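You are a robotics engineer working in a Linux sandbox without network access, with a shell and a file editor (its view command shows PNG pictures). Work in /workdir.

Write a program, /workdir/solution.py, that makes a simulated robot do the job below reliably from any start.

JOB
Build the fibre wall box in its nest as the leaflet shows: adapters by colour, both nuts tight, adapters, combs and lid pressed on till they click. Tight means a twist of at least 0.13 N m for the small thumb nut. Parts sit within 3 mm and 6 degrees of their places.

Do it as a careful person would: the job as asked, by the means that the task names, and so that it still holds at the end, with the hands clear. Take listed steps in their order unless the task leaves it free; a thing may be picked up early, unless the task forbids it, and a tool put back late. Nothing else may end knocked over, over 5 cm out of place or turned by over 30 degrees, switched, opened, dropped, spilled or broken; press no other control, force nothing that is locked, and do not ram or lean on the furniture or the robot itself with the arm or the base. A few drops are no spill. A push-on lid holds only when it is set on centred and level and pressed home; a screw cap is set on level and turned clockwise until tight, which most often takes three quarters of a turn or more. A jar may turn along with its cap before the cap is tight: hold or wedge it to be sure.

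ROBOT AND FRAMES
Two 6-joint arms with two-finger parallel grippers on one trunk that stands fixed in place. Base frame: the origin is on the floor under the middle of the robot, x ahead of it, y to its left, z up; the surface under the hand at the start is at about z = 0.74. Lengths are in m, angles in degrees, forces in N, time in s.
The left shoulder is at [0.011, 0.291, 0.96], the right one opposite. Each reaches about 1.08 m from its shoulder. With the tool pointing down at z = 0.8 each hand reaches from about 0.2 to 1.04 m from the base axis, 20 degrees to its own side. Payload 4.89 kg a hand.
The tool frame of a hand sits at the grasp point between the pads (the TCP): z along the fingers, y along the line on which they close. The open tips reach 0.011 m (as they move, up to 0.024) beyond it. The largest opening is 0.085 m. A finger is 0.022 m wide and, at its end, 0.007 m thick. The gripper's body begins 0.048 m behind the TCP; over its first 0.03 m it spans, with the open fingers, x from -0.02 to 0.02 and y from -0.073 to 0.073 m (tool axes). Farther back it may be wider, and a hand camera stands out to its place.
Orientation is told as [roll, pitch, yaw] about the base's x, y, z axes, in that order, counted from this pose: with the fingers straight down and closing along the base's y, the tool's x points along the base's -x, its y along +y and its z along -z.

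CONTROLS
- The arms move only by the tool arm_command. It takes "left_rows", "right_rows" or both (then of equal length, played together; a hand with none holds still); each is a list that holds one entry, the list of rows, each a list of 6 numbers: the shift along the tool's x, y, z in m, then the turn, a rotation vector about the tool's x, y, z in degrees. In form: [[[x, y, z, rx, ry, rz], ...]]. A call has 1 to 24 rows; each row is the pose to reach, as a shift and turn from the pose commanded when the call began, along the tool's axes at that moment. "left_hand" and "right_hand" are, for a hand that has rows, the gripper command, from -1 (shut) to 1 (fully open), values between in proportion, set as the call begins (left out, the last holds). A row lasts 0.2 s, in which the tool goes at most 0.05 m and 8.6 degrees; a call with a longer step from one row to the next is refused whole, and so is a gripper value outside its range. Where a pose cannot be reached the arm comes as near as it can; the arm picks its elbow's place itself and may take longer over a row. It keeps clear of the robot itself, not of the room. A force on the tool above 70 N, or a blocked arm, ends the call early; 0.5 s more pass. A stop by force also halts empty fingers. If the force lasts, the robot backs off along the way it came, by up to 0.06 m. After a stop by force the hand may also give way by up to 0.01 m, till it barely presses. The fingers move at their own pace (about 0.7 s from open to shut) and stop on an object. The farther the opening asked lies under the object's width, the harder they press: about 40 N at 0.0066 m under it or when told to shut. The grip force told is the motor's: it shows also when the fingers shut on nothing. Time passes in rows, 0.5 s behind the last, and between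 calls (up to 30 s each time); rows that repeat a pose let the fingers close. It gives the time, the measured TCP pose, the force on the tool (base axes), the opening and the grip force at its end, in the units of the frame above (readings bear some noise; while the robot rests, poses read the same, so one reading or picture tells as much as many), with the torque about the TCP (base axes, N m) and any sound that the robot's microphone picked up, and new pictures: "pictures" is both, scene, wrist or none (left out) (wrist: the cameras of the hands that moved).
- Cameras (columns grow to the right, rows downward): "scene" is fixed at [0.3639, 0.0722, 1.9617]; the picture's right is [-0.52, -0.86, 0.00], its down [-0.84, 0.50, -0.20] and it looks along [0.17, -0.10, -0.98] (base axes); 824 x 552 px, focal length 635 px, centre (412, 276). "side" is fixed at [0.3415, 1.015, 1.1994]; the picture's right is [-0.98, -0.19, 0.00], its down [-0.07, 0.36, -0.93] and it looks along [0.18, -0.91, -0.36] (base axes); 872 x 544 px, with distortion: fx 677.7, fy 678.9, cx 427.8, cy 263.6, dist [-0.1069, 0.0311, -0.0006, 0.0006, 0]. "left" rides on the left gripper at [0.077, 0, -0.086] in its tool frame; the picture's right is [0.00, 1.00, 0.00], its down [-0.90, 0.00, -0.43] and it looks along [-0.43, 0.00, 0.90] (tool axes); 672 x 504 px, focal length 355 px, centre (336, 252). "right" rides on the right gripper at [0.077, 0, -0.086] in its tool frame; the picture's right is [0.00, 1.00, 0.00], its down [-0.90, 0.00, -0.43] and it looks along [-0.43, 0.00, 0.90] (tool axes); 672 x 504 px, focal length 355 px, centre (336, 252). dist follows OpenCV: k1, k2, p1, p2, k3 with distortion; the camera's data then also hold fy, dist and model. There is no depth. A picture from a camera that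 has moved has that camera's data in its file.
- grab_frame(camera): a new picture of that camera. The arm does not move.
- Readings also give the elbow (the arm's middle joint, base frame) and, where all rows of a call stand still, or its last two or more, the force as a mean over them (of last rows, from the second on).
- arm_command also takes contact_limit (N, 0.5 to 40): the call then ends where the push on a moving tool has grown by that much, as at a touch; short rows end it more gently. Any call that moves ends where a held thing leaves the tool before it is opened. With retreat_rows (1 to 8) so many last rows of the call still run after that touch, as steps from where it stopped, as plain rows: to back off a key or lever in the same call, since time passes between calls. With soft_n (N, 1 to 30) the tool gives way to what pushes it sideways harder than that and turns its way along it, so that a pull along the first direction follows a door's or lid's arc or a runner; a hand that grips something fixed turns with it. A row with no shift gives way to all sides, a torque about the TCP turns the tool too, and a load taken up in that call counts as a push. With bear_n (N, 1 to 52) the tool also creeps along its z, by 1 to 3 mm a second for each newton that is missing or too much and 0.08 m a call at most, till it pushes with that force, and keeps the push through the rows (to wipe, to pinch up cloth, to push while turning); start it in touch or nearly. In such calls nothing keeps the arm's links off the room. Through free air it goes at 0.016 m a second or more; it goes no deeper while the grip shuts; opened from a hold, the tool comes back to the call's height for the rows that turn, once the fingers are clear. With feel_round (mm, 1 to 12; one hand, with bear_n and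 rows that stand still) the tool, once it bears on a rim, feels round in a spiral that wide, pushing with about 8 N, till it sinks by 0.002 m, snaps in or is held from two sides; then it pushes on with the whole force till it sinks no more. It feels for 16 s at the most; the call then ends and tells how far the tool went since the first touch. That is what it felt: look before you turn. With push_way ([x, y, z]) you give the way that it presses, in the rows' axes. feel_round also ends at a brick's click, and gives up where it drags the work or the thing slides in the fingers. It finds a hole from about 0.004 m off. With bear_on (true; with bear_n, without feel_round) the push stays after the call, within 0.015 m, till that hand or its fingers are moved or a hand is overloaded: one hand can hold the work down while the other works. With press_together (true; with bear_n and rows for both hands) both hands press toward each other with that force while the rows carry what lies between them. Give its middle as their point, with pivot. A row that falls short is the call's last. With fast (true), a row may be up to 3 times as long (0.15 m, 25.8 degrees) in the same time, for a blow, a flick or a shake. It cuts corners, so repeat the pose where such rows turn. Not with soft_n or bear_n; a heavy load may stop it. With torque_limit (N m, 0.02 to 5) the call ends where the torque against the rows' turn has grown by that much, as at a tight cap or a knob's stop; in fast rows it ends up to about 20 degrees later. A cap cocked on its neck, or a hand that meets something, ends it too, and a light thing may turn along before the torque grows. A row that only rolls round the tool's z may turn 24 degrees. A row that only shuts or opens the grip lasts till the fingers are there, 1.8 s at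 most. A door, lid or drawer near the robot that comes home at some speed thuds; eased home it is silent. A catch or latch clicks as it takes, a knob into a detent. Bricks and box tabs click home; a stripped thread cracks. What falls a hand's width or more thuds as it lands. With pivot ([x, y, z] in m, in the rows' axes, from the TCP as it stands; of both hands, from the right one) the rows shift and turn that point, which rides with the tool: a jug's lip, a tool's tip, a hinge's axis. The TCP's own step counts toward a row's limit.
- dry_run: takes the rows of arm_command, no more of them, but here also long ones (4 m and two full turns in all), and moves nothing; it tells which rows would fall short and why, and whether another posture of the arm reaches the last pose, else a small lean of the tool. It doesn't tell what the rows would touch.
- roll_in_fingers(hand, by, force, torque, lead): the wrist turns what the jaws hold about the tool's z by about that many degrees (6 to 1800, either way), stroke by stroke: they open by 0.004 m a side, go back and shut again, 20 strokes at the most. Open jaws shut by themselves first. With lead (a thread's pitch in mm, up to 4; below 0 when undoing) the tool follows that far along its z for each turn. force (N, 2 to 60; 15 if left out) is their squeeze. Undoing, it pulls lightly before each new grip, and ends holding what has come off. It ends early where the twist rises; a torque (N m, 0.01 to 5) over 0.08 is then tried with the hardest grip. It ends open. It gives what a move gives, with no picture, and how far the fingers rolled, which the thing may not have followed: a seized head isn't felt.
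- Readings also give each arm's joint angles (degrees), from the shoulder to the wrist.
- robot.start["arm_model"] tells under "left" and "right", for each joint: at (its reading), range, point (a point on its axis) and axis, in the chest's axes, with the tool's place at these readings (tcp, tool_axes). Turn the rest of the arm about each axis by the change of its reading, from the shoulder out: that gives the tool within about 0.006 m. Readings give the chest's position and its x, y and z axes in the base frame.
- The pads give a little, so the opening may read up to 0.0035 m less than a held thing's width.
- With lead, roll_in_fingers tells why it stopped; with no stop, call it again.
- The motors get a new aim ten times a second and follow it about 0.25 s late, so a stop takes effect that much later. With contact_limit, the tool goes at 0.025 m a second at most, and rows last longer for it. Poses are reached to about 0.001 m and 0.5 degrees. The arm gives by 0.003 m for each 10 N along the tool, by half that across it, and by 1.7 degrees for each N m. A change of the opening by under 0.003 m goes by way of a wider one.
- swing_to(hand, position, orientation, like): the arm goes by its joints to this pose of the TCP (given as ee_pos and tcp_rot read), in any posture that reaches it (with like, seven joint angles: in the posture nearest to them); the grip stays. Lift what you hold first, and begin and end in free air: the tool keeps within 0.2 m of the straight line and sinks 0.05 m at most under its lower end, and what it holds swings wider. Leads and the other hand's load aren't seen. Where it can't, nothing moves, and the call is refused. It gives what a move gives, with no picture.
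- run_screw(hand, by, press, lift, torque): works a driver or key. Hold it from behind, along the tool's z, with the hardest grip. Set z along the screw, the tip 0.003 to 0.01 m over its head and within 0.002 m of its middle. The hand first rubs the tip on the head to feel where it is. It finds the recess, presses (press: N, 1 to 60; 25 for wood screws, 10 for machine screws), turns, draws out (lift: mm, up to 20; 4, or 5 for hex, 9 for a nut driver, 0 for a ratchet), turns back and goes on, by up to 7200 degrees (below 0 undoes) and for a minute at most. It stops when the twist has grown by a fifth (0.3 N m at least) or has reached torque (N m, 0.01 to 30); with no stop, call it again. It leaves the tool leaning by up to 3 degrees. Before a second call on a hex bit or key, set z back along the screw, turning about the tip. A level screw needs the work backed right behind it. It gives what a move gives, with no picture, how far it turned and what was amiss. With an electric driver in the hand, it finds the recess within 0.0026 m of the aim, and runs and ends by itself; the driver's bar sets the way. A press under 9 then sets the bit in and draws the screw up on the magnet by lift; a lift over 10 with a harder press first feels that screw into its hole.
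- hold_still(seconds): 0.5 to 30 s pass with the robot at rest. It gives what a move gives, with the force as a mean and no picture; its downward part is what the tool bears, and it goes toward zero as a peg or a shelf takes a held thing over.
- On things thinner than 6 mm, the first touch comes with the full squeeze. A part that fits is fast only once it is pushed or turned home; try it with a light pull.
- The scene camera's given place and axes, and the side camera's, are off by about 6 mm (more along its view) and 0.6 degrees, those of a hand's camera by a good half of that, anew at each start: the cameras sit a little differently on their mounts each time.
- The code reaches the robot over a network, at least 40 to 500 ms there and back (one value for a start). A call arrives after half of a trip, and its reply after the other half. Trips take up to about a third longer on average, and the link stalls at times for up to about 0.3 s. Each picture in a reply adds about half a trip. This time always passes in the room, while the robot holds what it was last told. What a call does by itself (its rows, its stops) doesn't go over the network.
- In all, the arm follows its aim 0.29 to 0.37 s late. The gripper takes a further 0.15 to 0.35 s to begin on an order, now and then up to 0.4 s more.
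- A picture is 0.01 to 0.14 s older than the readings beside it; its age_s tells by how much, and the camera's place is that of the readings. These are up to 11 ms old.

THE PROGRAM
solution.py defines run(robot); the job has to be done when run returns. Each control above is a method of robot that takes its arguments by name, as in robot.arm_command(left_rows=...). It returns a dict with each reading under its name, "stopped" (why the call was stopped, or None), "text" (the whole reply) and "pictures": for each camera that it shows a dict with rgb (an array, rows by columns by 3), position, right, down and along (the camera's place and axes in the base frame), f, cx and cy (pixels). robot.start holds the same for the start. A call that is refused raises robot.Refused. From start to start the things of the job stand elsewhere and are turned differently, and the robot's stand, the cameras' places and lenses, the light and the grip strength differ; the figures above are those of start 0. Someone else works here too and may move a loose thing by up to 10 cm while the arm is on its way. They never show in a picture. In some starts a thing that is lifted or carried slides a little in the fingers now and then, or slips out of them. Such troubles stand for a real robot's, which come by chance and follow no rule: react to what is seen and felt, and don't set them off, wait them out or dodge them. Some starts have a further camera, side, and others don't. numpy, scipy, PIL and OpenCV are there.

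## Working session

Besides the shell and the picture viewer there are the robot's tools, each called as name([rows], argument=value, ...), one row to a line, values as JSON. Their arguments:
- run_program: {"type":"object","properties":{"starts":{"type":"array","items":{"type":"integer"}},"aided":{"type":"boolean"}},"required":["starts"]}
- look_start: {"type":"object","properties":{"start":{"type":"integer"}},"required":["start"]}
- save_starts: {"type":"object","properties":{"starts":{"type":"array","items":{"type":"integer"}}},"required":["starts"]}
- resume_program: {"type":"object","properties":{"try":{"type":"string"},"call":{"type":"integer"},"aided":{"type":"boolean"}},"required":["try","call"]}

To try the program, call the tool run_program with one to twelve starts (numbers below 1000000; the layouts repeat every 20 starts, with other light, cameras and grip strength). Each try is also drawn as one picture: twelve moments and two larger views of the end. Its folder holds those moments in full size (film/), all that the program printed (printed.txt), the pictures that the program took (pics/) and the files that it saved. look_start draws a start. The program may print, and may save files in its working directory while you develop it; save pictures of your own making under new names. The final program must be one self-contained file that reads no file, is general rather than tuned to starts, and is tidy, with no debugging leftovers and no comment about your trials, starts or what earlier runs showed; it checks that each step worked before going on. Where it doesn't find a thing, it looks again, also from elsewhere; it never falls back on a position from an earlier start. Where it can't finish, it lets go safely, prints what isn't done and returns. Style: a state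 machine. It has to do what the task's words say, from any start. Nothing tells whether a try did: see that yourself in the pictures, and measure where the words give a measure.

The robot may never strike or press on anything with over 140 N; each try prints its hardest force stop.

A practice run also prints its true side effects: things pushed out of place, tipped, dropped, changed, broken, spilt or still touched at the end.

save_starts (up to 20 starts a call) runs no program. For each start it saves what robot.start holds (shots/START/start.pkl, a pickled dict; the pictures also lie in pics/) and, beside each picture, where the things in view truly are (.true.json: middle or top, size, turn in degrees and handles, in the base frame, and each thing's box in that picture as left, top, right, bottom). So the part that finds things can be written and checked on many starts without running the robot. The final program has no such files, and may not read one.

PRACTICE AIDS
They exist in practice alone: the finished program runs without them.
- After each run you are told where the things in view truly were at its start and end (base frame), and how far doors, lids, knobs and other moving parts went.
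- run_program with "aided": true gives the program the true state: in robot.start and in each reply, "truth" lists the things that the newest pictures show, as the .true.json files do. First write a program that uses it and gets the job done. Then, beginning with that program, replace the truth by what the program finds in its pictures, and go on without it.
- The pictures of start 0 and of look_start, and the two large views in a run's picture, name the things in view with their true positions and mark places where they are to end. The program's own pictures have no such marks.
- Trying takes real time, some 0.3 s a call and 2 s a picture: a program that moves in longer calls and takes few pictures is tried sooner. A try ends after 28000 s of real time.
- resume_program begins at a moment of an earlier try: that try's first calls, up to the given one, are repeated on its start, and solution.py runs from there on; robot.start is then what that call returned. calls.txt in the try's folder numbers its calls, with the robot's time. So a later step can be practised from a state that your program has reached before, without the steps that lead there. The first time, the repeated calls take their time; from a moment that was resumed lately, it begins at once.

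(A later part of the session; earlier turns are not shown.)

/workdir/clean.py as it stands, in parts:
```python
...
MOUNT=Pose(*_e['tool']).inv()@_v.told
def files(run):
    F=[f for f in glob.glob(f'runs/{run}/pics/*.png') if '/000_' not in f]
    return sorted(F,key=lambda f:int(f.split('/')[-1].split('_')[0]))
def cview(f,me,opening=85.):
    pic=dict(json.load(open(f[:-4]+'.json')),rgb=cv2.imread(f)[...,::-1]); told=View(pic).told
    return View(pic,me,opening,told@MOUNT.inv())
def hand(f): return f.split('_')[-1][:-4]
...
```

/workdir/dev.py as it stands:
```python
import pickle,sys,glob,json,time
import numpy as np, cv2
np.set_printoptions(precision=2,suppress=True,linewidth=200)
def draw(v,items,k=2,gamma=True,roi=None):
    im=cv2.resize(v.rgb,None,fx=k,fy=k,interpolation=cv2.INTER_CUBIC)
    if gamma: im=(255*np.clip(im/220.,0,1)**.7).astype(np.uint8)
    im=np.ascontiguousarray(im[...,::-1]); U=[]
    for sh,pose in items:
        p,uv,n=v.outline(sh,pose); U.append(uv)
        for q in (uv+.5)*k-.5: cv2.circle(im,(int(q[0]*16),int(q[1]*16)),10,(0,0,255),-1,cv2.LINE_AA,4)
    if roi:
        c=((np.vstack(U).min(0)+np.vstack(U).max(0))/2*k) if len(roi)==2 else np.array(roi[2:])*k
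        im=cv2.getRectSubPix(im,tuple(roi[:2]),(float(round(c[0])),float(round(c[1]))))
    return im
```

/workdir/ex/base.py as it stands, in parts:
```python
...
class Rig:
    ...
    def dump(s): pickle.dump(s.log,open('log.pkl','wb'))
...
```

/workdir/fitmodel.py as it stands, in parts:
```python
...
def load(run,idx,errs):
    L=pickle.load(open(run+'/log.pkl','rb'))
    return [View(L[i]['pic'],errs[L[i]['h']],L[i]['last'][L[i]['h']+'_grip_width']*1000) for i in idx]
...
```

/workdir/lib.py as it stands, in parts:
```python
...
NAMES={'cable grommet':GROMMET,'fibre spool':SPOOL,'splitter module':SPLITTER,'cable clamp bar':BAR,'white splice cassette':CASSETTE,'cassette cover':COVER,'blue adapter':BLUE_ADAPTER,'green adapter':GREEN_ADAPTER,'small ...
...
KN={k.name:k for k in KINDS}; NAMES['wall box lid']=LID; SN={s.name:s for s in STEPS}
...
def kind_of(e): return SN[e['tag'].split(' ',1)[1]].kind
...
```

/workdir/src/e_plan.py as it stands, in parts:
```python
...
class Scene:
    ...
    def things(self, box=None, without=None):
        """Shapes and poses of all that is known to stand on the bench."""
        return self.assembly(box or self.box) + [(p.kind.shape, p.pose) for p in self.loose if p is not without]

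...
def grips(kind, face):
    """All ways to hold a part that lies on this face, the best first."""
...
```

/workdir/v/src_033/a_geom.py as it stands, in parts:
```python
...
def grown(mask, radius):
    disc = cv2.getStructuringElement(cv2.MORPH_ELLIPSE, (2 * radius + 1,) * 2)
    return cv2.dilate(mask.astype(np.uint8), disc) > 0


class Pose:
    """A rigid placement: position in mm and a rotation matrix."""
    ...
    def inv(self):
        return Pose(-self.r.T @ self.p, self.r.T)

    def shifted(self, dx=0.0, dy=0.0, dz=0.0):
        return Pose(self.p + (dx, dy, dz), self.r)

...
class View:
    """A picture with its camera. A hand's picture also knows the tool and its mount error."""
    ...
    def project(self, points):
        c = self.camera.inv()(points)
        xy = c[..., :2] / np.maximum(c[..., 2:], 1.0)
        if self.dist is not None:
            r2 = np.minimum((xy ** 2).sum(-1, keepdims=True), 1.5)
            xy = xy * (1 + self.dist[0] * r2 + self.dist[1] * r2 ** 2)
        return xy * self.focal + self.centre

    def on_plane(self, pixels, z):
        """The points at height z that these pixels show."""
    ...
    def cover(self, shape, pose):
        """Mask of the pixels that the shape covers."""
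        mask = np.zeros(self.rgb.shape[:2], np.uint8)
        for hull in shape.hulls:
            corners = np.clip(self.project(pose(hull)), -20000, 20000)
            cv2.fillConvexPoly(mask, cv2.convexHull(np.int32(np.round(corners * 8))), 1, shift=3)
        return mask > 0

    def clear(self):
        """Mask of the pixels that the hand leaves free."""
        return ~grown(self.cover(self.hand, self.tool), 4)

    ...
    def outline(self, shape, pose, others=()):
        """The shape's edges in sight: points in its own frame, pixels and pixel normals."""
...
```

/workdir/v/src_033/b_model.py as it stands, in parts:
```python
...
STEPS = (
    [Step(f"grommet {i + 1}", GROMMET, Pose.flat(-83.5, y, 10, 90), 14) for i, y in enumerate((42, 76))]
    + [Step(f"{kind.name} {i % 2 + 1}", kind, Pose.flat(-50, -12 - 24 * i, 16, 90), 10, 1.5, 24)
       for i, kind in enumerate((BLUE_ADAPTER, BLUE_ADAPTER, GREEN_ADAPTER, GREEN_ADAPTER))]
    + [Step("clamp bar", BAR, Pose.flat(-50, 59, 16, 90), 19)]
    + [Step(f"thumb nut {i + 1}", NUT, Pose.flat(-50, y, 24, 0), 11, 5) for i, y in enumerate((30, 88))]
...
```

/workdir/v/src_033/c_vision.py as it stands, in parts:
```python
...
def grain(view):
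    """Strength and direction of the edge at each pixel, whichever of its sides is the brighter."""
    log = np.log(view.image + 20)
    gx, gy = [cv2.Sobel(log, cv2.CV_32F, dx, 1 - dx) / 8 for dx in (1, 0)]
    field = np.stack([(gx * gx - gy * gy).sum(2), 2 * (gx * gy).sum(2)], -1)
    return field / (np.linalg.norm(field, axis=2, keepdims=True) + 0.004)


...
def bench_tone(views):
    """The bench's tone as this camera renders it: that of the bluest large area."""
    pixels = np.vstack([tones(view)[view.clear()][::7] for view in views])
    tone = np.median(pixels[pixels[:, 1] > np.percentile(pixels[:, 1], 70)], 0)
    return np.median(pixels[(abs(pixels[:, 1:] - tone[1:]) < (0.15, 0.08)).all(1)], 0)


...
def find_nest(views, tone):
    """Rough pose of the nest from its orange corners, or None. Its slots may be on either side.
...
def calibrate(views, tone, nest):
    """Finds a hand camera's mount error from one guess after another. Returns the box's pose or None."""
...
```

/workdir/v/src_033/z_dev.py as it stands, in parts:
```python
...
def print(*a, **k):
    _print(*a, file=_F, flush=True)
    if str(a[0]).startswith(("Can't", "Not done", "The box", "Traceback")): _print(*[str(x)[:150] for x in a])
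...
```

```bash
cd /workdir && cat t48.py; cat > t52.py <<'EOF'
# collect grasp/carry picture pairs (dev runs with truth, clean runs without) -> v/pairs.pkl
from clean import *
P=[]
for d in sorted(sum([glob.glob('runs/'+a+'_*') for a in ('018','027','029','030','031','032')],[])):
    L=load(d[5:])
    for a,b in zip(L,L[1:]):
        if a['tag'].startswith('grasp') and b['tag'].startswith('carry') and b['held'] is not None and b['opening']>5:
            k=kind_of(b); rel=[]
            for e in (a,b):
                t=Pose(*e['tool']); c=[t.inv()(np.array(x['centre'])*1000) for x in things(e) if NAMES.get(x['name']) is k]
                c=[x for x in c if np.linalg.norm(x)<50]; rel.append(min(c,key=lambda x:np.linalg.norm(x-(0,0,20))) if c else None)
            sl=None if rel[0] is None or rel[1] is None else rel[1]-rel[0]
            P.append(dict(run=d[5:],kind=k.name,f=(a['file'],b['file']),pic=(a['pic'],b['pic']),tool=(a['tool'],b['tool']),me=b['me'],opening=b['opening'],held=b['held'],slide=sl))
print(len(P),sum(p['slide'] is None for p in P))
pickle.dump(P,open('v/pairs.pkl','wb'))
EOF
python3 t52.py; sed -n 1,12p runs/033_start335/calls.txt; ls runs/033_start335/pics | head -50 | grep png | tr '\n' ' '
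```

```text
from lib import *
def slid2(before, after, shape, held):
    pose=before.tool@held
    mask = grown(before.cover(shape, pose), 2) & before.clear()
    pixels=np.argwhere(mask)[:,::-1]
    pattern, later = grain(before)[mask], grain(after)
    top=before.on_plane(pixels,pose.p[2]+shape.blocks[0,5] if len(shape.blocks) else pose.p[2]+shape.high[2])
    def like(uv):
        u,v=np.clip(np.int32(np.round(uv)),0,np.array(mask.shape[::-1])-1).T
        return np.sum(pattern*later[v,u])/np.sum(pattern**2)
    rows=[(like(pixels+(0,r)),r) for r in range(-24,25)]
    down=[(like(before.project(top-(0,0,d))),d) for d in np.arange(0,12,0.5)]
    return max(rows),max(down),rows[24][0]
for d in sorted(glob.glob('runs/018*')+glob.glob('runs/027*')):
    L=load(d[5:])
    for a,b in zip(L,L[1:]):
        if b['tag'].startswith('carry') and a['tag'].startswith('grasp') and b['held'] is not None:
            k=kind_of(b); off=[]
            for e in (a,b):
                T=Pose(*e['tool']).inv(); c=[T(np.array(t['centre'])*1000) for t in things(e) if NAMES.get(t['name']) is k]
                off.append(min(c,key=lambda p:np.linalg.norm(p-(0,0,18))) if c else np.full(3,np.nan))
            A,B=view_of(a),view_of(b); held=Pose(*b['held'])
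            t0=time.time(); t=off[1]-off[0]; new=has_slid(A,B,k.shape,held)
            print(k.name.replace(" ","_"),"true %.1f %.1f %.1f"%tuple(t),new,"%.2f"%(time.time()-t0),d[5:],b["call"],flush=True)
683 33
1 2.6 s arm_command
2 3.5 s arm_command
3 5.3 s arm_command
4 6.2 s arm_command
5 8.4 s arm_command
6 9.3 s arm_command
7 11.3 s arm_command
8 13.8 s arm_command
9 14.8 s arm_command
10 16.6 s arm_command
11 17.5 s arm_command
12 19.6 s arm_command
000_left.png 000_right.png 000_scene.png 000_side.png 002_left.png 005_left.png 007_left.png 011_right.png 014_right.png 016_right.png 020_left.png 023_left.png 025_left.png 030_left.png 032_left.png 038_right.png 041_right.png 044_right.png 048_right.png 052_right.png 058_left.png 063_left.png 066_left.png 079_left.png 082_left.png 
```

```bash
cd /workdir && cat > t53.py <<'EOF'
# grasp/carry pairs of clean runs -> v/pairs_clean.pkl
from clean import *
import os
P=pickle.load(open('v/pairs_clean.pkl','rb')) if os.path.exists('v/pairs_clean.pkl') else []
done={p['run'] for p in P}
for d in sorted(sum([glob.glob('runs/'+a+'_*') for a in sys.argv[1:]],[])):
    if d[5:] in done: continue
    F=files(d[5:]); ME={'left':np.zeros(6),'right':np.zeros(6)}; V=[cview(f,ME[hand(f)]) for f in F[:16]]
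    VV={'left':V[:3],'right':V[3:6]}; T={h:bench_tone(VV[h]) for h in VV}; nest=find_nest(VV,T)
    B={h:calibrate(c,T[h],nest) for h,c in (('left',V[6:11]),('right',V[11:16]))}
    pics=[json.load(open(f[:-4]+'.json')) for f in F]
    tools=[View(dict(p,rgb=np.zeros((4,4,3),np.uint8))).told@MOUNT.inv() for p in pics]; n=0
    for i in range(16,len(F)-1):
        h=hand(F[i]); a,b=tools[i],tools[i+1]
        if h!=hand(F[i+1]) or a.tilt>3 or b.tilt>3: continue
        for s in STEPS:
            g=grips(s.kind,0)[0]; seat=B[h]@s.seat
            if abs(a.p[2]-B[h].p[2]-g.tool.p[2])<2.5 and np.hypot(*(b.p-seat.p)[:2])<5 and abs(b.p[2]-seat.p[2]-g.tool.p[2]-s.entry-10)<3.5:
                held=g.held
                if s.kind.knob: held=b.inv()@seat.shifted(dz=s.entry+10)
                P.append(dict(run=d[5:],kind=s.kind.name,f=(F[i],F[i+1]),pic=(pics[i],pics[i+1]),tool=((a.p,a.r),(b.p,b.r)),me=ME[h].copy(),opening=g.width,held=(held.p,held.r),slide=None)); n+=1
                break
    print(d[5:],n,end='; ',flush=True)
pickle.dump(P,open('v/pairs_clean.pkl','wb'))
EOF
time python3 t53.py 021 028 033
```

```text
021_start300 18; 021_start301 19; 021_start302 17; 021_start303 18; 021_start304 17; 021_start305 18; 021_start306 17; 021_start307 18; 021_start308 16; 021_start309 17; 021_start310 17; 021_start311 17; 028_start312 17; 028_start313 15; 028_start314 17; 028_start315 18; 028_start316 15; 028_start317 18; 028_start318 13; 028_start319 17; 028_start320 18; 028_start321 17; 028_start322 17; 028_start323 17; 033_start324 18; 033_start325 17; 033_start326 19; 033_start327 16; 033_start328 17; 033_start329 16; 033_start330 18; 033_start331 18; 033_start332 17; 033_start333 20; 033_start334 17; 033_start335 33; 
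real	2m25.277s
user	2m12.187s
sys	0m1.208s
```

```bash
cd /workdir && cat > t54.py <<'EOF'
from lib import *
P=pickle.load(open('v/pairs.pkl','rb'))+pickle.load(open('v/pairs_clean.pkl','rb'))
def views(p): return [View(dict(pic,rgb=cv2.imread(f)[...,::-1]),np.array(p['me']),p['opening'],Pose(*t)) for pic,f,t in zip(p['pic'],p['f'],p['tool'])]
D=np.arange(-10,10.1,0.5)
def curves(before,after,shape,held,band):
    pose = before.tool @ held; cover=before.cover(shape, pose)
    mask=grown(cover, 2) & before.clear()
    if band:
        _,uv,_=before.outline(shape,pose); e=np.zeros_like(cover); e[tuple(np.int32(uv+0.5).T[::-1])]=True
        mask&=grown(e,band)|grown(~cover,band)
    rows, columns = np.argwhere(mask)[::2].T
    top = before.on_plane(np.stack([columns, rows], 1), pose.p[2] + shape.high[2])
    pattern, later = G[0][rows, columns], G[1]
    def likeness(slide):
        u, v = np.clip(np.int32(before.project(top + slide) + 0.5), 0, np.array(later.shape[1::-1]) - 1).T
        x=later[v,u]; return np.sum(pattern * x), np.sum(pattern ** 2), np.sum(x**2)
    return np.array([[likeness(d*axis) for d in D] for axis in before.tool.r.T[::2]])
if __name__=='__main__':
    part=int(sys.argv[1]); R={}
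    for i,p in enumerate(P):
        if i%2!=part: continue
        A,B=views(p); G=[grain(A),grain(B)]
        R[i]=[curves(A,B,KN[p['kind']].shape,Pose(*p['held']),b) for b in (0,7)]
    pickle.dump(R,open(f'v/curves{part}.pkl','wb'))
EOF
time (OMP_NUM_THREADS=1 python3 t54.py 0 & OMP_NUM_THREADS=1 python3 t54.py 1; wait)
cat > t55.py <<'EOF'
from t54 import *
R={**pickle.load(open('v/curves0.pkl','rb')),**pickle.load(open('v/curves1.pkl','rb'))}
def res(c,norm):
    l=c[...,0]/(np.sqrt(c[...,1]*c[...,2]) if norm else c[...,1]); a,j=np.unravel_index(l.argmax(),l.shape)
    return 'xz'[a],D[j],l.max(),l[:,19:22].max()
for i,p in enumerate(P):
    r=[res(R[i][0],0),res(R[i][1],0),res(R[i][1],1)]
    real=p['slide'] is not None and np.linalg.norm(p['slide'])>1.2
    if real or any(abs(x[1])>.9 or x[2]<.3 for x in r):
        if p['run']=='033_start335' and i%4: continue
        print(p['run'][:3],p['run'][9:],p['kind'][-6:],None if p['slide'] is None else np.round(p['slide'],1),' | '.join('%s%+.1f %.2f %.2f'%x for x in r))
print(len(P))
EOF
python3 t55.py
```

```text
018 91 litter [-0.8 -0.5 -0.9] x+0.0 0.84 0.84 | x+0.0 0.80 0.80 | x+0.0 0.80 0.80
018 94 dapter [-0.5 -0.2  3. ] z+2.5 0.61 0.30 | z+2.5 0.64 0.30 | z+2.5 0.58 0.29
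018 94  cover [0.7 0.2 5.5] z+5.0 0.63 0.32 | z+5.0 0.70 0.35 | z+5.0 0.64 0.30
018 97 dapter [ 1.   0.2 -0.6] x+0.0 0.63 0.63 | x+0.0 0.67 0.67 | x+0.0 0.60 0.60
018 98 mb nut [-0.1  1.2 -0.3] x+0.0 0.77 0.77 | x+0.0 0.77 0.77 | x+0.0 0.74 0.74
018 98 comb [-0.7 -0.2 -1. ] x+0.0 0.84 0.84 | x+0.0 0.84 0.84 | x+0.0 0.92 0.92
018 99  cover [0.8 0.9 0.6] x+0.0 0.62 0.62 | x+0.0 0.69 0.69 | x+0.0 0.67 0.67
027 1015 litter [-0.2  0.2  1.8] z+1.5 0.77 0.64 | z+1.5 0.74 0.69 | z+1.5 0.78 0.73
027 1015 comb [1.  0.1 1.1] x+0.0 0.87 0.87 | x+0.0 0.88 0.88 | x+0.0 0.92 0.92
027 1016 mb nut [ 0.7 -1.1 -0.1] x+0.0 0.69 0.69 | x+0.0 0.69 0.69 | x+0.0 0.70 0.70
027 1016  cover [ 0.4 -0.5  0.4] x+0.0 0.55 0.55 | z-1.0 0.61 0.60 | x+0.0 0.61 0.61
027 1034 litter [-0.  -1.   0.7] x+0.0 0.81 0.81 | x+0.0 0.79 0.79 | x+0.0 0.82 0.82
027 1034 comb [ 0.3 -0.8 -0.9] x+0.0 0.88 0.88 | x+0.0 0.89 0.89 | x+0.0 0.92 0.92
027 1034  cover [-0.1 -0.4  6. ] z+5.5 0.60 0.30 | z+5.5 0.68 0.35 | z+5.5 0.61 0.30
027 1036 litter [-1.   0.7  0.4] x+0.0 0.80 0.80 | x+0.0 0.75 0.75 | x+0.0 0.77 0.77
027 1057 dapter [1.  0.4 0.6] x+0.0 0.57 0.57 | x+0.0 0.64 0.64 | x+0.0 0.60 0.60
027 1057 litter [-0.1  0.3  1.5] z+2.5 0.71 0.46 | z+2.5 0.70 0.57 | z+2.5 0.72 0.59
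027 1057 spool [0.8 0.3 0.9] x+0.0 0.87 0.87 | x+0.0 0.86 0.86 | x+0.0 0.87 0.87
027 1058 comb [0.2 1.  0.8] x+0.0 0.90 0.90 | x+0.0 0.91 0.91 | x+0.0 0.92 0.92
027 1061 spool [ 0.1 -0.   1.5] z+0.5 0.83 0.83 | z+0.5 0.84 0.84 | z+0.5 0.85 0.85
027 1063 rommet [-0.3  0.6 -1.1] x+0.0 0.61 0.61 | x+0.0 0.57 0.57 | x+0.0 0.62 0.62
027 1084 lid None z+5.0 0.80 0.23 | z+5.0 0.78 0.43 | z+5.0 0.80 0.57
027 302 litter [-0.7  0.6  1.6] z+2.5 0.77 0.50 | z+2.5 0.72 0.59 | z+2.0 0.76 0.63
029 400 rommet [ 0.6 -0.9 -0.6] x+0.0 0.71 0.71 | x+0.0 0.66 0.66 | x+0.0 0.69 0.69
029 400 dapter [0.1 0.6 1.5] z+1.0 0.60 0.53 | z+1.0 0.64 0.56 | z+1.5 0.58 0.52
029 406 comb [-0.6 -0.5  3.6] z+3.0 0.83 0.67 | z+3.0 0.83 0.67 | z+3.0 0.86 0.71
029 414 dapter [-0.7  0.8  0.5] x+0.0 0.64 0.64 | x+0.0 0.67 0.67 | x+0.0 0.63 0.63
029 416 comb [ 0.5 -0.3  4.6] z+3.5 0.70 0.62 | z+3.5 0.71 0.63 | z+3.5 0.83 0.76
029 418 litter [ 0.8 -0.4  1.1] x+0.0 0.85 0.85 | x+0.0 0.79 0.79 | x+0.0 0.80 0.80
030 403 mp bar [ 0.4 -1.1  0.4] x+0.0 0.46 0.46 | x+0.0 0.52 0.52 | x+0.0 0.61 0.61
030 405  cover [ 0.1 -0.4  0.1] z-1.0 0.61 0.58 | z-1.0 0.74 0.69 | z-1.0 0.70 0.66
030 413 litter [ 0.9 -0.5  0.9] x+0.0 0.80 0.80 | x+0.0 0.74 0.74 | x+0.0 0.78 0.78
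030 413 comb [-0.2  1.2  0.8] x+0.0 0.83 0.83 | x+0.0 0.83 0.83 | x+0.0 0.89 0.89
030 413  cover [-0.8  0.6  0.7] z-0.5 0.62 0.62 | x+0.0 0.69 0.69 | x+0.0 0.64 0.64
030 417 rommet [-0.8  0.9  0.4] x+0.0 0.69 0.69 | x+0.0 0.64 0.64 | x+0.0 0.67 0.67
030 417 dapter [ 0.8 -0.6  0.7] x+0.0 0.61 0.61 | x+0.0 0.64 0.64 | x+0.0 0.62 0.62
030 417 litter [ 0.1 -0.3 -1.2] x+0.0 0.82 0.82 | x+0.0 0.77 0.77 | x+0.0 0.81 0.81
030 419 rommet [-0.5  1.  -0.5] x-0.5 0.61 0.61 | x+0.0 0.57 0.57 | x+0.0 0.54 0.54
031 426 ssette [-0.1  0.1  4.1] z+3.5 0.78 0.55 | z+4.0 0.85 0.57 | z+3.5 0.87 0.59
031 437 litter [-0.4  1.1 -0.9] x+0.0 0.87 0.87 | x+0.0 0.82 0.82 | x+0.0 0.83 0.83
032 453 ssette [0.9 0.3 3.5] z+3.5 0.75 0.44 | z+3.5 0.76 0.40 | z+3.5 0.79 0.44
021 300 mb nut None z-2.5 0.58 0.12 | z-2.5 0.57 0.12 | z-2.5 0.54 0.12
021 301 comb None x-3.5 0.85 0.62 | x-3.5 0.85 0.63 | z+1.5 0.83 0.60
021 301 lid None z+2.0 0.53 0.43 | z+2.5 0.64 0.26 | z+2.5 0.62 0.28
021 302 mp bar None z+1.0 0.57 0.56 | z+1.0 0.59 0.57 | z+1.0 0.64 0.62
021 303 dapter None z+2.5 0.56 0.15 | z+3.0 0.58 0.15 | z+2.5 0.58 0.18
021 305 ssette None z+3.0 0.75 0.48 | z+3.0 0.83 0.48 | z+3.0 0.82 0.49
021 305 ssette None z-1.0 0.52 0.51 | z-1.0 0.64 0.63 | x+0.0 0.61 0.61
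021 307 comb None z+2.5 0.74 0.64 | z+2.5 0.74 0.64 | z+2.5 0.85 0.75
021 310 comb None z+1.0 0.84 0.76 | z+1.0 0.85 0.77 | z+1.0 0.87 0.80
021 310 ssette None z-0.5 0.46 0.46 | z-1.0 0.51 0.51 | z-0.5 0.51 0.51
028 313 ssette None z-1.0 0.50 0.50 | z-0.5 0.56 0.56 | z-0.5 0.56 0.56
028 315 comb None z+1.0 0.84 0.65 | z+1.0 0.84 0.65 | z+1.0 0.84 0.66
028 317 litter None z+2.5 0.75 0.44 | z+2.5 0.71 0.55 | z+2.5 0.77 0.59
028 318 comb None x-7.0 0.87 0.83 | x-7.0 0.87 0.83 | x+0.0 0.90 0.90
028 319 ssette None z-0.5 0.56 0.56 | z-1.0 0.61 0.60 | z-0.5 0.60 0.60
028 320 rommet None z+1.5 0.67 0.53 | z+1.5 0.58 0.39 | z+1.5 0.56 0.36
033 324 litter None z+3.0 0.80 0.41 | z+3.0 0.78 0.58 | z+3.0 0.80 0.59
033 326 litter None z+2.5 0.86 0.53 | z+2.5 0.87 0.70 | z+2.5 0.84 0.70
033 326 comb None z+1.5 0.79 0.66 | z+1.5 0.79 0.66 | z+1.5 0.85 0.71
033 328 comb None x-4.5 0.82 0.79 | x-4.5 0.82 0.79 | x+0.0 0.88 0.88
033 330 dapter None z+3.0 0.63 0.14 | z+3.0 0.69 0.15 | z+3.0 0.69 0.17
033 330 comb None x-4.5 0.82 0.80 | x-4.5 0.83 0.81 | x+0.0 0.87 0.87
033 331 comb None x-4.5 0.84 0.83 | x+0.0 0.84 0.84 | x+0.0 0.91 0.91
033 333 dapter None z+2.5 0.67 0.26 | z+2.5 0.69 0.26 | z+2.0 0.64 0.27
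033 333 mp bar None z+1.0 0.52 0.49 | z+1.0 0.59 0.56 | z+1.0 0.65 0.61
033 333 ssette None z-0.5 0.45 0.45 | z-1.0 0.49 0.48 | z-0.5 0.52 0.52
033 333 lid None z+5.5 0.21 0.09 | z+6.0 0.37 0.12 | z+6.0 0.44 0.15
033 335 ssette None z-1.0 0.50 0.49 | z-1.0 0.63 0.61 | x+0.0 0.62 0.62
1317
real	1m56.527s
user	3m35.186s
sys	0m9.911s
```

```bash
cd /workdir && cat > t56.py <<'EOF'
from t54 import *
R={**pickle.load(open('v/curves0.pkl','rb')),**pickle.load(open('v/curves1.pkl','rb'))}
def res(c,norm):
    l=c[...,0]/(np.sqrt(c[...,1]*c[...,2]) if norm else c[...,1]); a,j=np.unravel_index(l.argmax(),l.shape)
    return 'xz'[a],D[j],l.max(),l[:,19:22].max()
for i,p in enumerate(P):
    if p['run']=='033_start335':
        r=[res(R[i][0],0),res(R[i][1],0),res(R[i][1],1)]
        print(p['f'][0][-12:-9],p['kind'][-6:],' | '.join('%s%+.1f %.2f %.2f'%x for x in r))
EOF
python3 t56.py | tail -22; cmp solution.py v/sol_033.py && echo same
```

```text
53_ spool x+0.0 0.82 0.82 | x+0.0 0.84 0.84 | x+0.0 0.85 0.85
68_ spool x+0.0 0.82 0.82 | x+0.0 0.82 0.82 | x+0.0 0.83 0.83
86_ ssette x+0.0 0.83 0.83 | x+0.0 0.89 0.89 | x+0.0 0.89 0.89
99_ comb z+3.0 0.80 0.61 | z+3.0 0.80 0.61 | z+3.0 0.85 0.67
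424 comb x-6.0 0.81 0.76 | z+1.0 0.81 0.76 | z+1.0 0.87 0.81
447 comb x+0.0 0.88 0.88 | x+0.0 0.88 0.88 | x+0.0 0.93 0.93
62_ comb x+0.0 0.85 0.85 | x+0.0 0.85 0.85 | x+0.0 0.88 0.88
476 ssette x+0.0 0.62 0.62 | x+0.0 0.75 0.75 | x+0.0 0.61 0.61
500 ssette x+0.0 0.51 0.51 | x+0.0 0.63 0.63 | x+0.0 0.63 0.63
526 ssette z-0.5 0.50 0.50 | z-0.5 0.63 0.63 | z-0.5 0.63 0.63
551 ssette x+0.0 0.51 0.51 | z-1.0 0.63 0.62 | x+0.0 0.63 0.63
576 ssette z+5.0 0.54 0.31 | z+5.0 0.64 0.36 | z+5.0 0.63 0.34
601 ssette z-1.0 0.53 0.52 | x+0.0 0.65 0.65 | x+0.0 0.65 0.65
626 ssette z-1.0 0.50 0.49 | z-1.0 0.63 0.61 | x+0.0 0.62 0.62
650 ssette z-1.0 0.49 0.49 | z-1.0 0.62 0.61 | x+0.0 0.62 0.62
675 ssette x+0.0 0.53 0.53 | z-0.5 0.65 0.65 | x+0.0 0.65 0.65
700 ssette x+0.0 0.53 0.53 | x+0.0 0.66 0.66 | x+0.0 0.67 0.67
725 ssette x+0.0 0.51 0.51 | x+0.0 0.64 0.64 | x+0.0 0.65 0.65
750 ssette x+0.0 0.51 0.51 | z-1.0 0.61 0.61 | z-0.5 0.62 0.62
774 ssette x+0.0 0.52 0.52 | x+0.0 0.65 0.65 | x+0.0 0.65 0.65
799 ssette x+0.0 0.53 0.53 | z-1.0 0.65 0.64 | z-0.5 0.61 0.61
824 ssette x+0.0 0.53 0.53 | x+0.0 0.65 0.65 | x+0.0 0.66 0.66
same
```

```bash
cd /workdir && wc -l src/*.py solution.py && grep -n "has_slid" -r src/ && cmp solution.py v/sol_033.py
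```

```text
   328 src/a_geom.py
   162 src/b_model.py
   163 src/c2_find.py
   160 src/c3_stray.py
   193 src/c_vision.py
   194 src/d_arm.py
   331 src/e_plan.py
   436 src/f_job.py
    67 src/z_dev.py
  1967 solution.py
  4001 total
src/z_dev.py:60:_slid = has_slid
src/z_dev.py:61:def has_slid(*a):
src/c_vision.py:69:def has_slid(before, after, shape, held):
src/f_job.py:290:        if has_slid(self.grasp_view, view, self.step.kind.shape, self.held):
```

```bash
cd /workdir && cat src/c_vision.py
```

```text
# ---------------------------------------------------------------- seeing

FLAT_AXES = np.eye(6)[[0, 1, 5]]
MOUNT_SPREAD = np.array([4, 4, 6, 0.5, 0.5, 0.5])


def pixel_jacobian(view, pose, points, axes, with_mount):
    """Pixel motion of the points for each free axis of the pose and of the camera's mount."""
    h = 0.02
    world = pose(points)
    base = view.project(world)
    columns = [view.project(pose.nudged(h * axis)(points)) - base for axis in axes]
    for i in range(6 if with_mount else 0):
        view.mount_error[i] += h
        columns.append(view.project(world) - base)
        view.mount_error[i] -= h
    return np.stack(columns, -1) / h


def robust_step(jacobian, misses, weights, scale, stiffness, pull):
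    """Least squares that gives little weight to misses much larger than scale."""
    step = np.zeros(jacobian.shape[1])
    for _ in range(5):
        w = weights / (1 + ((misses - jacobian @ step) / scale) ** 2)
        step = np.linalg.solve(jacobian.T @ (jacobian * w[:, None]) + np.diag(stiffness),
                               jacobian.T @ (w * misses) + stiffness * pull)
    return step


def fit_edges(views, shape, pose, axes, reaches, others=(), with_mount=False):
    """Moves the pose along the axes until the shape's edges lie on the pictures' edges.

    Returns the pose and the share of the edge points that have a picture's edge under them.
    """
    support = 0.0
    for reach in reaches:
        jacobian, misses, contrast = [], [], []
        for view in views:
            points, uv, normals = view.outline(shape, pose, others)
            if len(points) >= 8:
                found = view.find_edges(uv, normals, reach)
                motion = pixel_jacobian(view, pose, points, axes, with_mount)
                jacobian.append(np.einsum("nck,nc->nk", motion, normals))
                misses.append(found[0])
                contrast.append(found[1])
        if not jacobian:
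            return pose, 0.0
        jacobian, misses, contrast = map(np.concatenate, (jacobian, misses, contrast))
        count = jacobian.shape[1]
        step = robust_step(jacobian, misses, np.clip((contrast - 0.025) / 0.1, 0, 1),
                           max(reach / 3, 0.6), np.full(count, 0.2), np.zeros(count))
        pose = pose.nudged(step[:len(axes)] @ axes)
        if with_mount:
            views[0].mount_error += step[len(axes):]
        support = float(np.mean((contrast > 0.05) & (abs(misses - jacobian @ step) < 1.0)))
    return pose, support


def grain(view):
    """Strength and direction of the edge at each pixel, whichever of its sides is the brighter."""
    log = np.log(view.image + 20)
    gx, gy = [cv2.Sobel(log, cv2.CV_32F, dx, 1 - dx) / 8 for dx in (1, 0)]
    field = np.stack([(gx * gx - gy * gy).sum(2), 2 * (gx * gy).sum(2)], -1)
    return field / (np.linalg.norm(field, axis=2, keepdims=True) + 0.004)


def has_slid(before, after, shape, held):
    """Whether a part shows farther down or along the fingers in the second picture than in the first."""
    pose = before.tool @ held
    rows, columns = np.argwhere(grown(before.cover(shape, pose), 2) & before.clear())[::2].T
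    top = before.on_plane(np.stack([columns, rows], 1), pose.p[2] + shape.high[2])
    pattern, later = grain(before)[rows, columns], grain(after)

    def likeness(slide):
        u, v = np.clip(np.int32(before.project(top + slide) + 0.5), 0, np.array(later.shape[1::-1]) - 1).T
        return np.sum(pattern * later[v, u]) / np.sum(pattern ** 2)

    slide = max((d * axis for d in np.arange(-10, 10.1, 0.5) for axis in before.tool.r.T[::2]), key=likeness)
    return np.linalg.norm(slide) > 0.9 or likeness(slide) < 0.25


def tones(view):
    """Log brightness, log blue over red and log blue over green of every pixel."""
    log = np.log(view.image + 6)
    return np.stack([log.mean(2), log[..., 2] - log[..., 0], log[..., 2] - log[..., 1]], -1)


def bench_tone(views):
    """The bench's tone as this camera renders it: that of the bluest large area."""
    pixels = np.vstack([tones(view)[view.clear()][::7] for view in views])
    tone = np.median(pixels[pixels[:, 1] > np.percentile(pixels[:, 1], 70)], 0)
    return np.median(pixels[(abs(pixels[:, 1:] - tone[1:]) < (0.15, 0.08)).all(1)], 0)


def paints(relative):
    """Masks of the colours that occur, from tones relative to the bench's."""
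    light, over_red, over_green = np.moveaxis(relative, -1, 0)
    redness = over_green - over_red
    warm = (over_red < -0.8) | ((over_green < -0.45) & (redness > 0.2))
    green = (over_green < -0.3) & (redness < -0.1)
    blue = (over_green > 0.13) & (over_red > 0.05)
    grey = ~warm & ~green & ((over_red + 1.5 * over_green < -0.4) | (light < -0.9))
    return {"bench": ~(warm | green | blue | grey), "blue": blue, "green": green, "grey": grey,
            "yellow": warm & (redness < 0.66), "orange": warm & (redness > 0.6)}


def orange_spots(view, tone, z):
    """Middle pixel and bench position of each orange patch of a nest corner's size."""
    mask = np.uint8(paints(tones(view) - tone)["orange"] & view.clear())
    mask = cv2.morphologyEx(mask, cv2.MORPH_CLOSE, np.ones((3, 3)))
    _, _, stats, middles = cv2.connectedComponentsWithStats(mask)
    spots = []
    for area, middle in zip(stats[1:, 4], middles[1:]):
        here, right, below = view.on_plane(middle + np.array([(0, 0), (1, 0), (0, 1)]), z)
        if 150 < area * np.linalg.norm(np.cross(right - here, below - here)) < 1400:
            spots.append((middle, here))
    return spots


def find_nest(views, tone):
    """Rough pose of the nest from its orange corners, or None. Its slots may be on either side.

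    views and tone hold each camera's pictures and bench tone.
    """
    z = NOMINAL_BENCH_Z
    spots = np.array([at for camera in views for view in views[camera]
                      for _, at in orange_spots(view, tone[camera], z + 14)]).reshape(-1, 3)
    best, best_cost = None, 42.0
    for a in spots:
        for b in spots:
            d = b - a
            if abs(np.hypot(d[0], d[1]) - 2 * np.hypot(*NEST_MARKS[0, :2])) > 20:
                continue
            for mark in NEST_MARKS[2:]:
                yaw = np.degrees(np.arctan2(d[1], d[0]) - np.arctan2(mark[1], mark[0]))
                pose = Pose.flat(*(a + b)[:2] / 2, z, wrap(yaw, 180))
                gaps = np.linalg.norm(pose(NEST_MARKS)[:, None] - spots, axis=2).min(1)
                cost = np.minimum(gaps, 25).sum()
                if cost < best_cost:
                    best, best_cost = pose, cost
    return best


def fit_corners(views, tone, box):
    """Fits a hand camera's mount error and the box's pose roughly to the orange corners."""
    mount_error = views[0].mount_error
    spots = [orange_spots(view, tone, box.p[2] + 14) for view in views]
    margin = np.array([(dx, dy, 0) for dx in (-15, 15) for dy in (-15, 15)])
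    for _ in range(4):
        jacobian, misses = [np.zeros((0, 9))], [np.zeros(0)]
        for view, seen in zip(views, spots):
            for mark in NEST_MARKS:
                near = [uv for uv, at in seen if np.linalg.norm(at - box(mark)) < 25]
                if len(near) == 1 and view.shows(box(mark + margin)).all():
                    jacobian.append(pixel_jacobian(view, box, mark[None], FLAT_AXES, True)[0])
                    misses.append(near[0] - view.project(box(mark)))
        misses = np.concatenate(misses)
        step = robust_step(np.vstack(jacobian), misses, np.ones(len(misses)), 8.0,
                           np.r_[[0.01] * 3, 6 / MOUNT_SPREAD ** 2], np.r_[[0] * 3, -mount_error])
        box = box.nudged(step[:3] @ FLAT_AXES)
        mount_error += step[3:]
    return box


def fit_box(views, box):
    """Fits a hand camera's mount error and the box's pose to the box's edges. Returns pose, support."""
    ways = [fit_edges(views, BOX, way, FLAT_AXES, (3,), [(BOX_FITTINGS, way)])[1]
            for way in (box, box @ Pose.flat(0, 0, 0, 180))]
    box = box @ Pose.flat(0, 0, 0, 180 * int(np.argmax(ways)))
    box, _ = fit_edges(views, BOX, box, FLAT_AXES, (7, 5, 4, 3), [(BOX_FITTINGS, box)], True)
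    return fit_edges(views, BOX, box, np.eye(6)[[0, 1, 2, 5]], (3, 2, 2, 1.5, 1.5, 1.5),
                     [(BOX_FITTINGS, box)], True)


def calibrate(views, tone, nest):
    """Finds a hand camera's mount error from one guess after another. Returns the box's pose or None."""
    mount_error, random = views[0].mount_error, np.random.default_rng(0)
    mount_error[:] = 0
    rough = fit_corners(views, tone, nest)
    guesses = [(rough, mount_error.copy())]
    guesses += [(box, share * mount_error + random.normal(0, MOUNT_SPREAD / 2))
                for box, share in [(rough, 1), (nest, 0)] * 10]
    fits = []
    for guess, error in guesses:
        mount_error[:] = error
        box, support = fit_box(views, guess)
        if support > 0.82:
            return box
        fits.append((box, support, mount_error.copy()))
    box, support, mount_error[:] = max(fits, key=itemgetter(1))
    return box if support > 0.6 else None
```

```bash
cd /workdir && cat t54.py; echo ------; cat t55.py; echo ------; cat t56.py; echo -----; cat t53.py
```

```text
from lib import *
P=pickle.load(open('v/pairs.pkl','rb'))+pickle.load(open('v/pairs_clean.pkl','rb'))
def views(p): return [View(dict(pic,rgb=cv2.imread(f)[...,::-1]),np.array(p['me']),p['opening'],Pose(*t)) for pic,f,t in zip(p['pic'],p['f'],p['tool'])]
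D=np.arange(-10,10.1,0.5)
def curves(before,after,shape,held,band):
    pose = before.tool @ held; cover=before.cover(shape, pose)
    mask=grown(cover, 2) & before.clear()
    if band:
        _,uv,_=before.outline(shape,pose); e=np.zeros_like(cover); e[tuple(np.int32(uv+0.5).T[::-1])]=True
        mask&=grown(e,band)|grown(~cover,band)
    rows, columns = np.argwhere(mask)[::2].T
    top = before.on_plane(np.stack([columns, rows], 1), pose.p[2] + shape.high[2])
    pattern, later = G[0][rows, columns], G[1]
    def likeness(slide):
        u, v = np.clip(np.int32(before.project(top + slide) + 0.5), 0, np.array(later.shape[1::-1]) - 1).T
        x=later[v,u]; return np.sum(pattern * x), np.sum(pattern ** 2), np.sum(x**2)
    return np.array([[likeness(d*axis) for d in D] for axis in before.tool.r.T[::2]])
if __name__=='__main__':
    part=int(sys.argv[1]); R={}
    for i,p in enumerate(P):
        if i%2!=part: continue
        A,B=views(p); G=[grain(A),grain(B)]
        R[i]=[curves(A,B,KN[p['kind']].shape,Pose(*p['held']),b) for b in (0,7)]
    pickle.dump(R,open(f'v/curves{part}.pkl','wb'))
------
from t54 import *
R={**pickle.load(open('v/curves0.pkl','rb')),**pickle.load(open('v/curves1.pkl','rb'))}
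def res(c,norm):
    l=c[...,0]/(np.sqrt(c[...,1]*c[...,2]) if norm else c[...,1]); a,j=np.unravel_index(l.argmax(),l.shape)
    return 'xz'[a],D[j],l.max(),l[:,19:22].max()
for i,p in enumerate(P):
    r=[res(R[i][0],0),res(R[i][1],0),res(R[i][1],1)]
    real=p['slide'] is not None and np.linalg.norm(p['slide'])>1.2
    if real or any(abs(x[1])>.9 or x[2]<.3 for x in r):
        if p['run']=='033_start335' and i%4: continue
        print(p['run'][:3],p['run'][9:],p['kind'][-6:],None if p['slide'] is None else np.round(p['slide'],1),' | '.join('%s%+.1f %.2f %.2f'%x for x in r))
print(len(P))
------
from t54 import *
R={**pickle.load(open('v/curves0.pkl','rb')),**pickle.load(open('v/curves1.pkl','rb'))}
def res(c,norm):
    l=c[...,0]/(np.sqrt(c[...,1]*c[...,2]) if norm else c[...,1]); a,j=np.unravel_index(l.argmax(),l.shape)
    return 'xz'[a],D[j],l.max(),l[:,19:22].max()
for i,p in enumerate(P):
    if p['run']=='033_start335':
        r=[res(R[i][0],0),res(R[i][1],0),res(R[i][1],1)]
        print(p['f'][0][-12:-9],p['kind'][-6:],' | '.join('%s%+.1f %.2f %.2f'%x for x in r))
-----
# grasp/carry pairs of clean runs -> v/pairs_clean.pkl
from clean import *
import os
P=pickle.load(open('v/pairs_clean.pkl','rb')) if os.path.exists('v/pairs_clean.pkl') else []
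done={p['run'] for p in P}
for d in sorted(sum([glob.glob('runs/'+a+'_*') for a in sys.argv[1:]],[])):
    if d[5:] in done: continue
    F=files(d[5:]); ME={'left':np.zeros(6),'right':np.zeros(6)}; V=[cview(f,ME[hand(f)]) for f in F[:16]]
    VV={'left':V[:3],'right':V[3:6]}; T={h:bench_tone(VV[h]) for h in VV}; nest=find_nest(VV,T)
    B={h:calibrate(c,T[h],nest) for h,c in (('left',V[6:11]),('right',V[11:16]))}
    pics=[json.load(open(f[:-4]+'.json')) for f in F]
    tools=[View(dict(p,rgb=np.zeros((4,4,3),np.uint8))).told@MOUNT.inv() for p in pics]; n=0
    for i in range(16,len(F)-1):
        h=hand(F[i]); a,b=tools[i],tools[i+1]
        if h!=hand(F[i+1]) or a.tilt>3 or b.tilt>3: continue
        for s in STEPS:
            g=grips(s.kind,0)[0]; seat=B[h]@s.seat
            if abs(a.p[2]-B[h].p[2]-g.tool.p[2])<2.5 and np.hypot(*(b.p-seat.p)[:2])<5 and abs(b.p[2]-seat.p[2]-g.tool.p[2]-s.entry-10)<3.5:
                held=g.held
                if s.kind.knob: held=b.inv()@seat.shifted(dz=s.entry+10)
                P.append(dict(run=d[5:],kind=s.kind.name,f=(F[i],F[i+1]),pic=(pics[i],pics[i+1]),tool=((a.p,a.r),(b.p,b.r)),me=ME[h].copy(),opening=g.width,held=(held.p,held.r),slide=None)); n+=1
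                break
    print(d[5:],n,end='; ',flush=True)
pickle.dump(P,open('v/pairs_clean.pkl','wb'))
```

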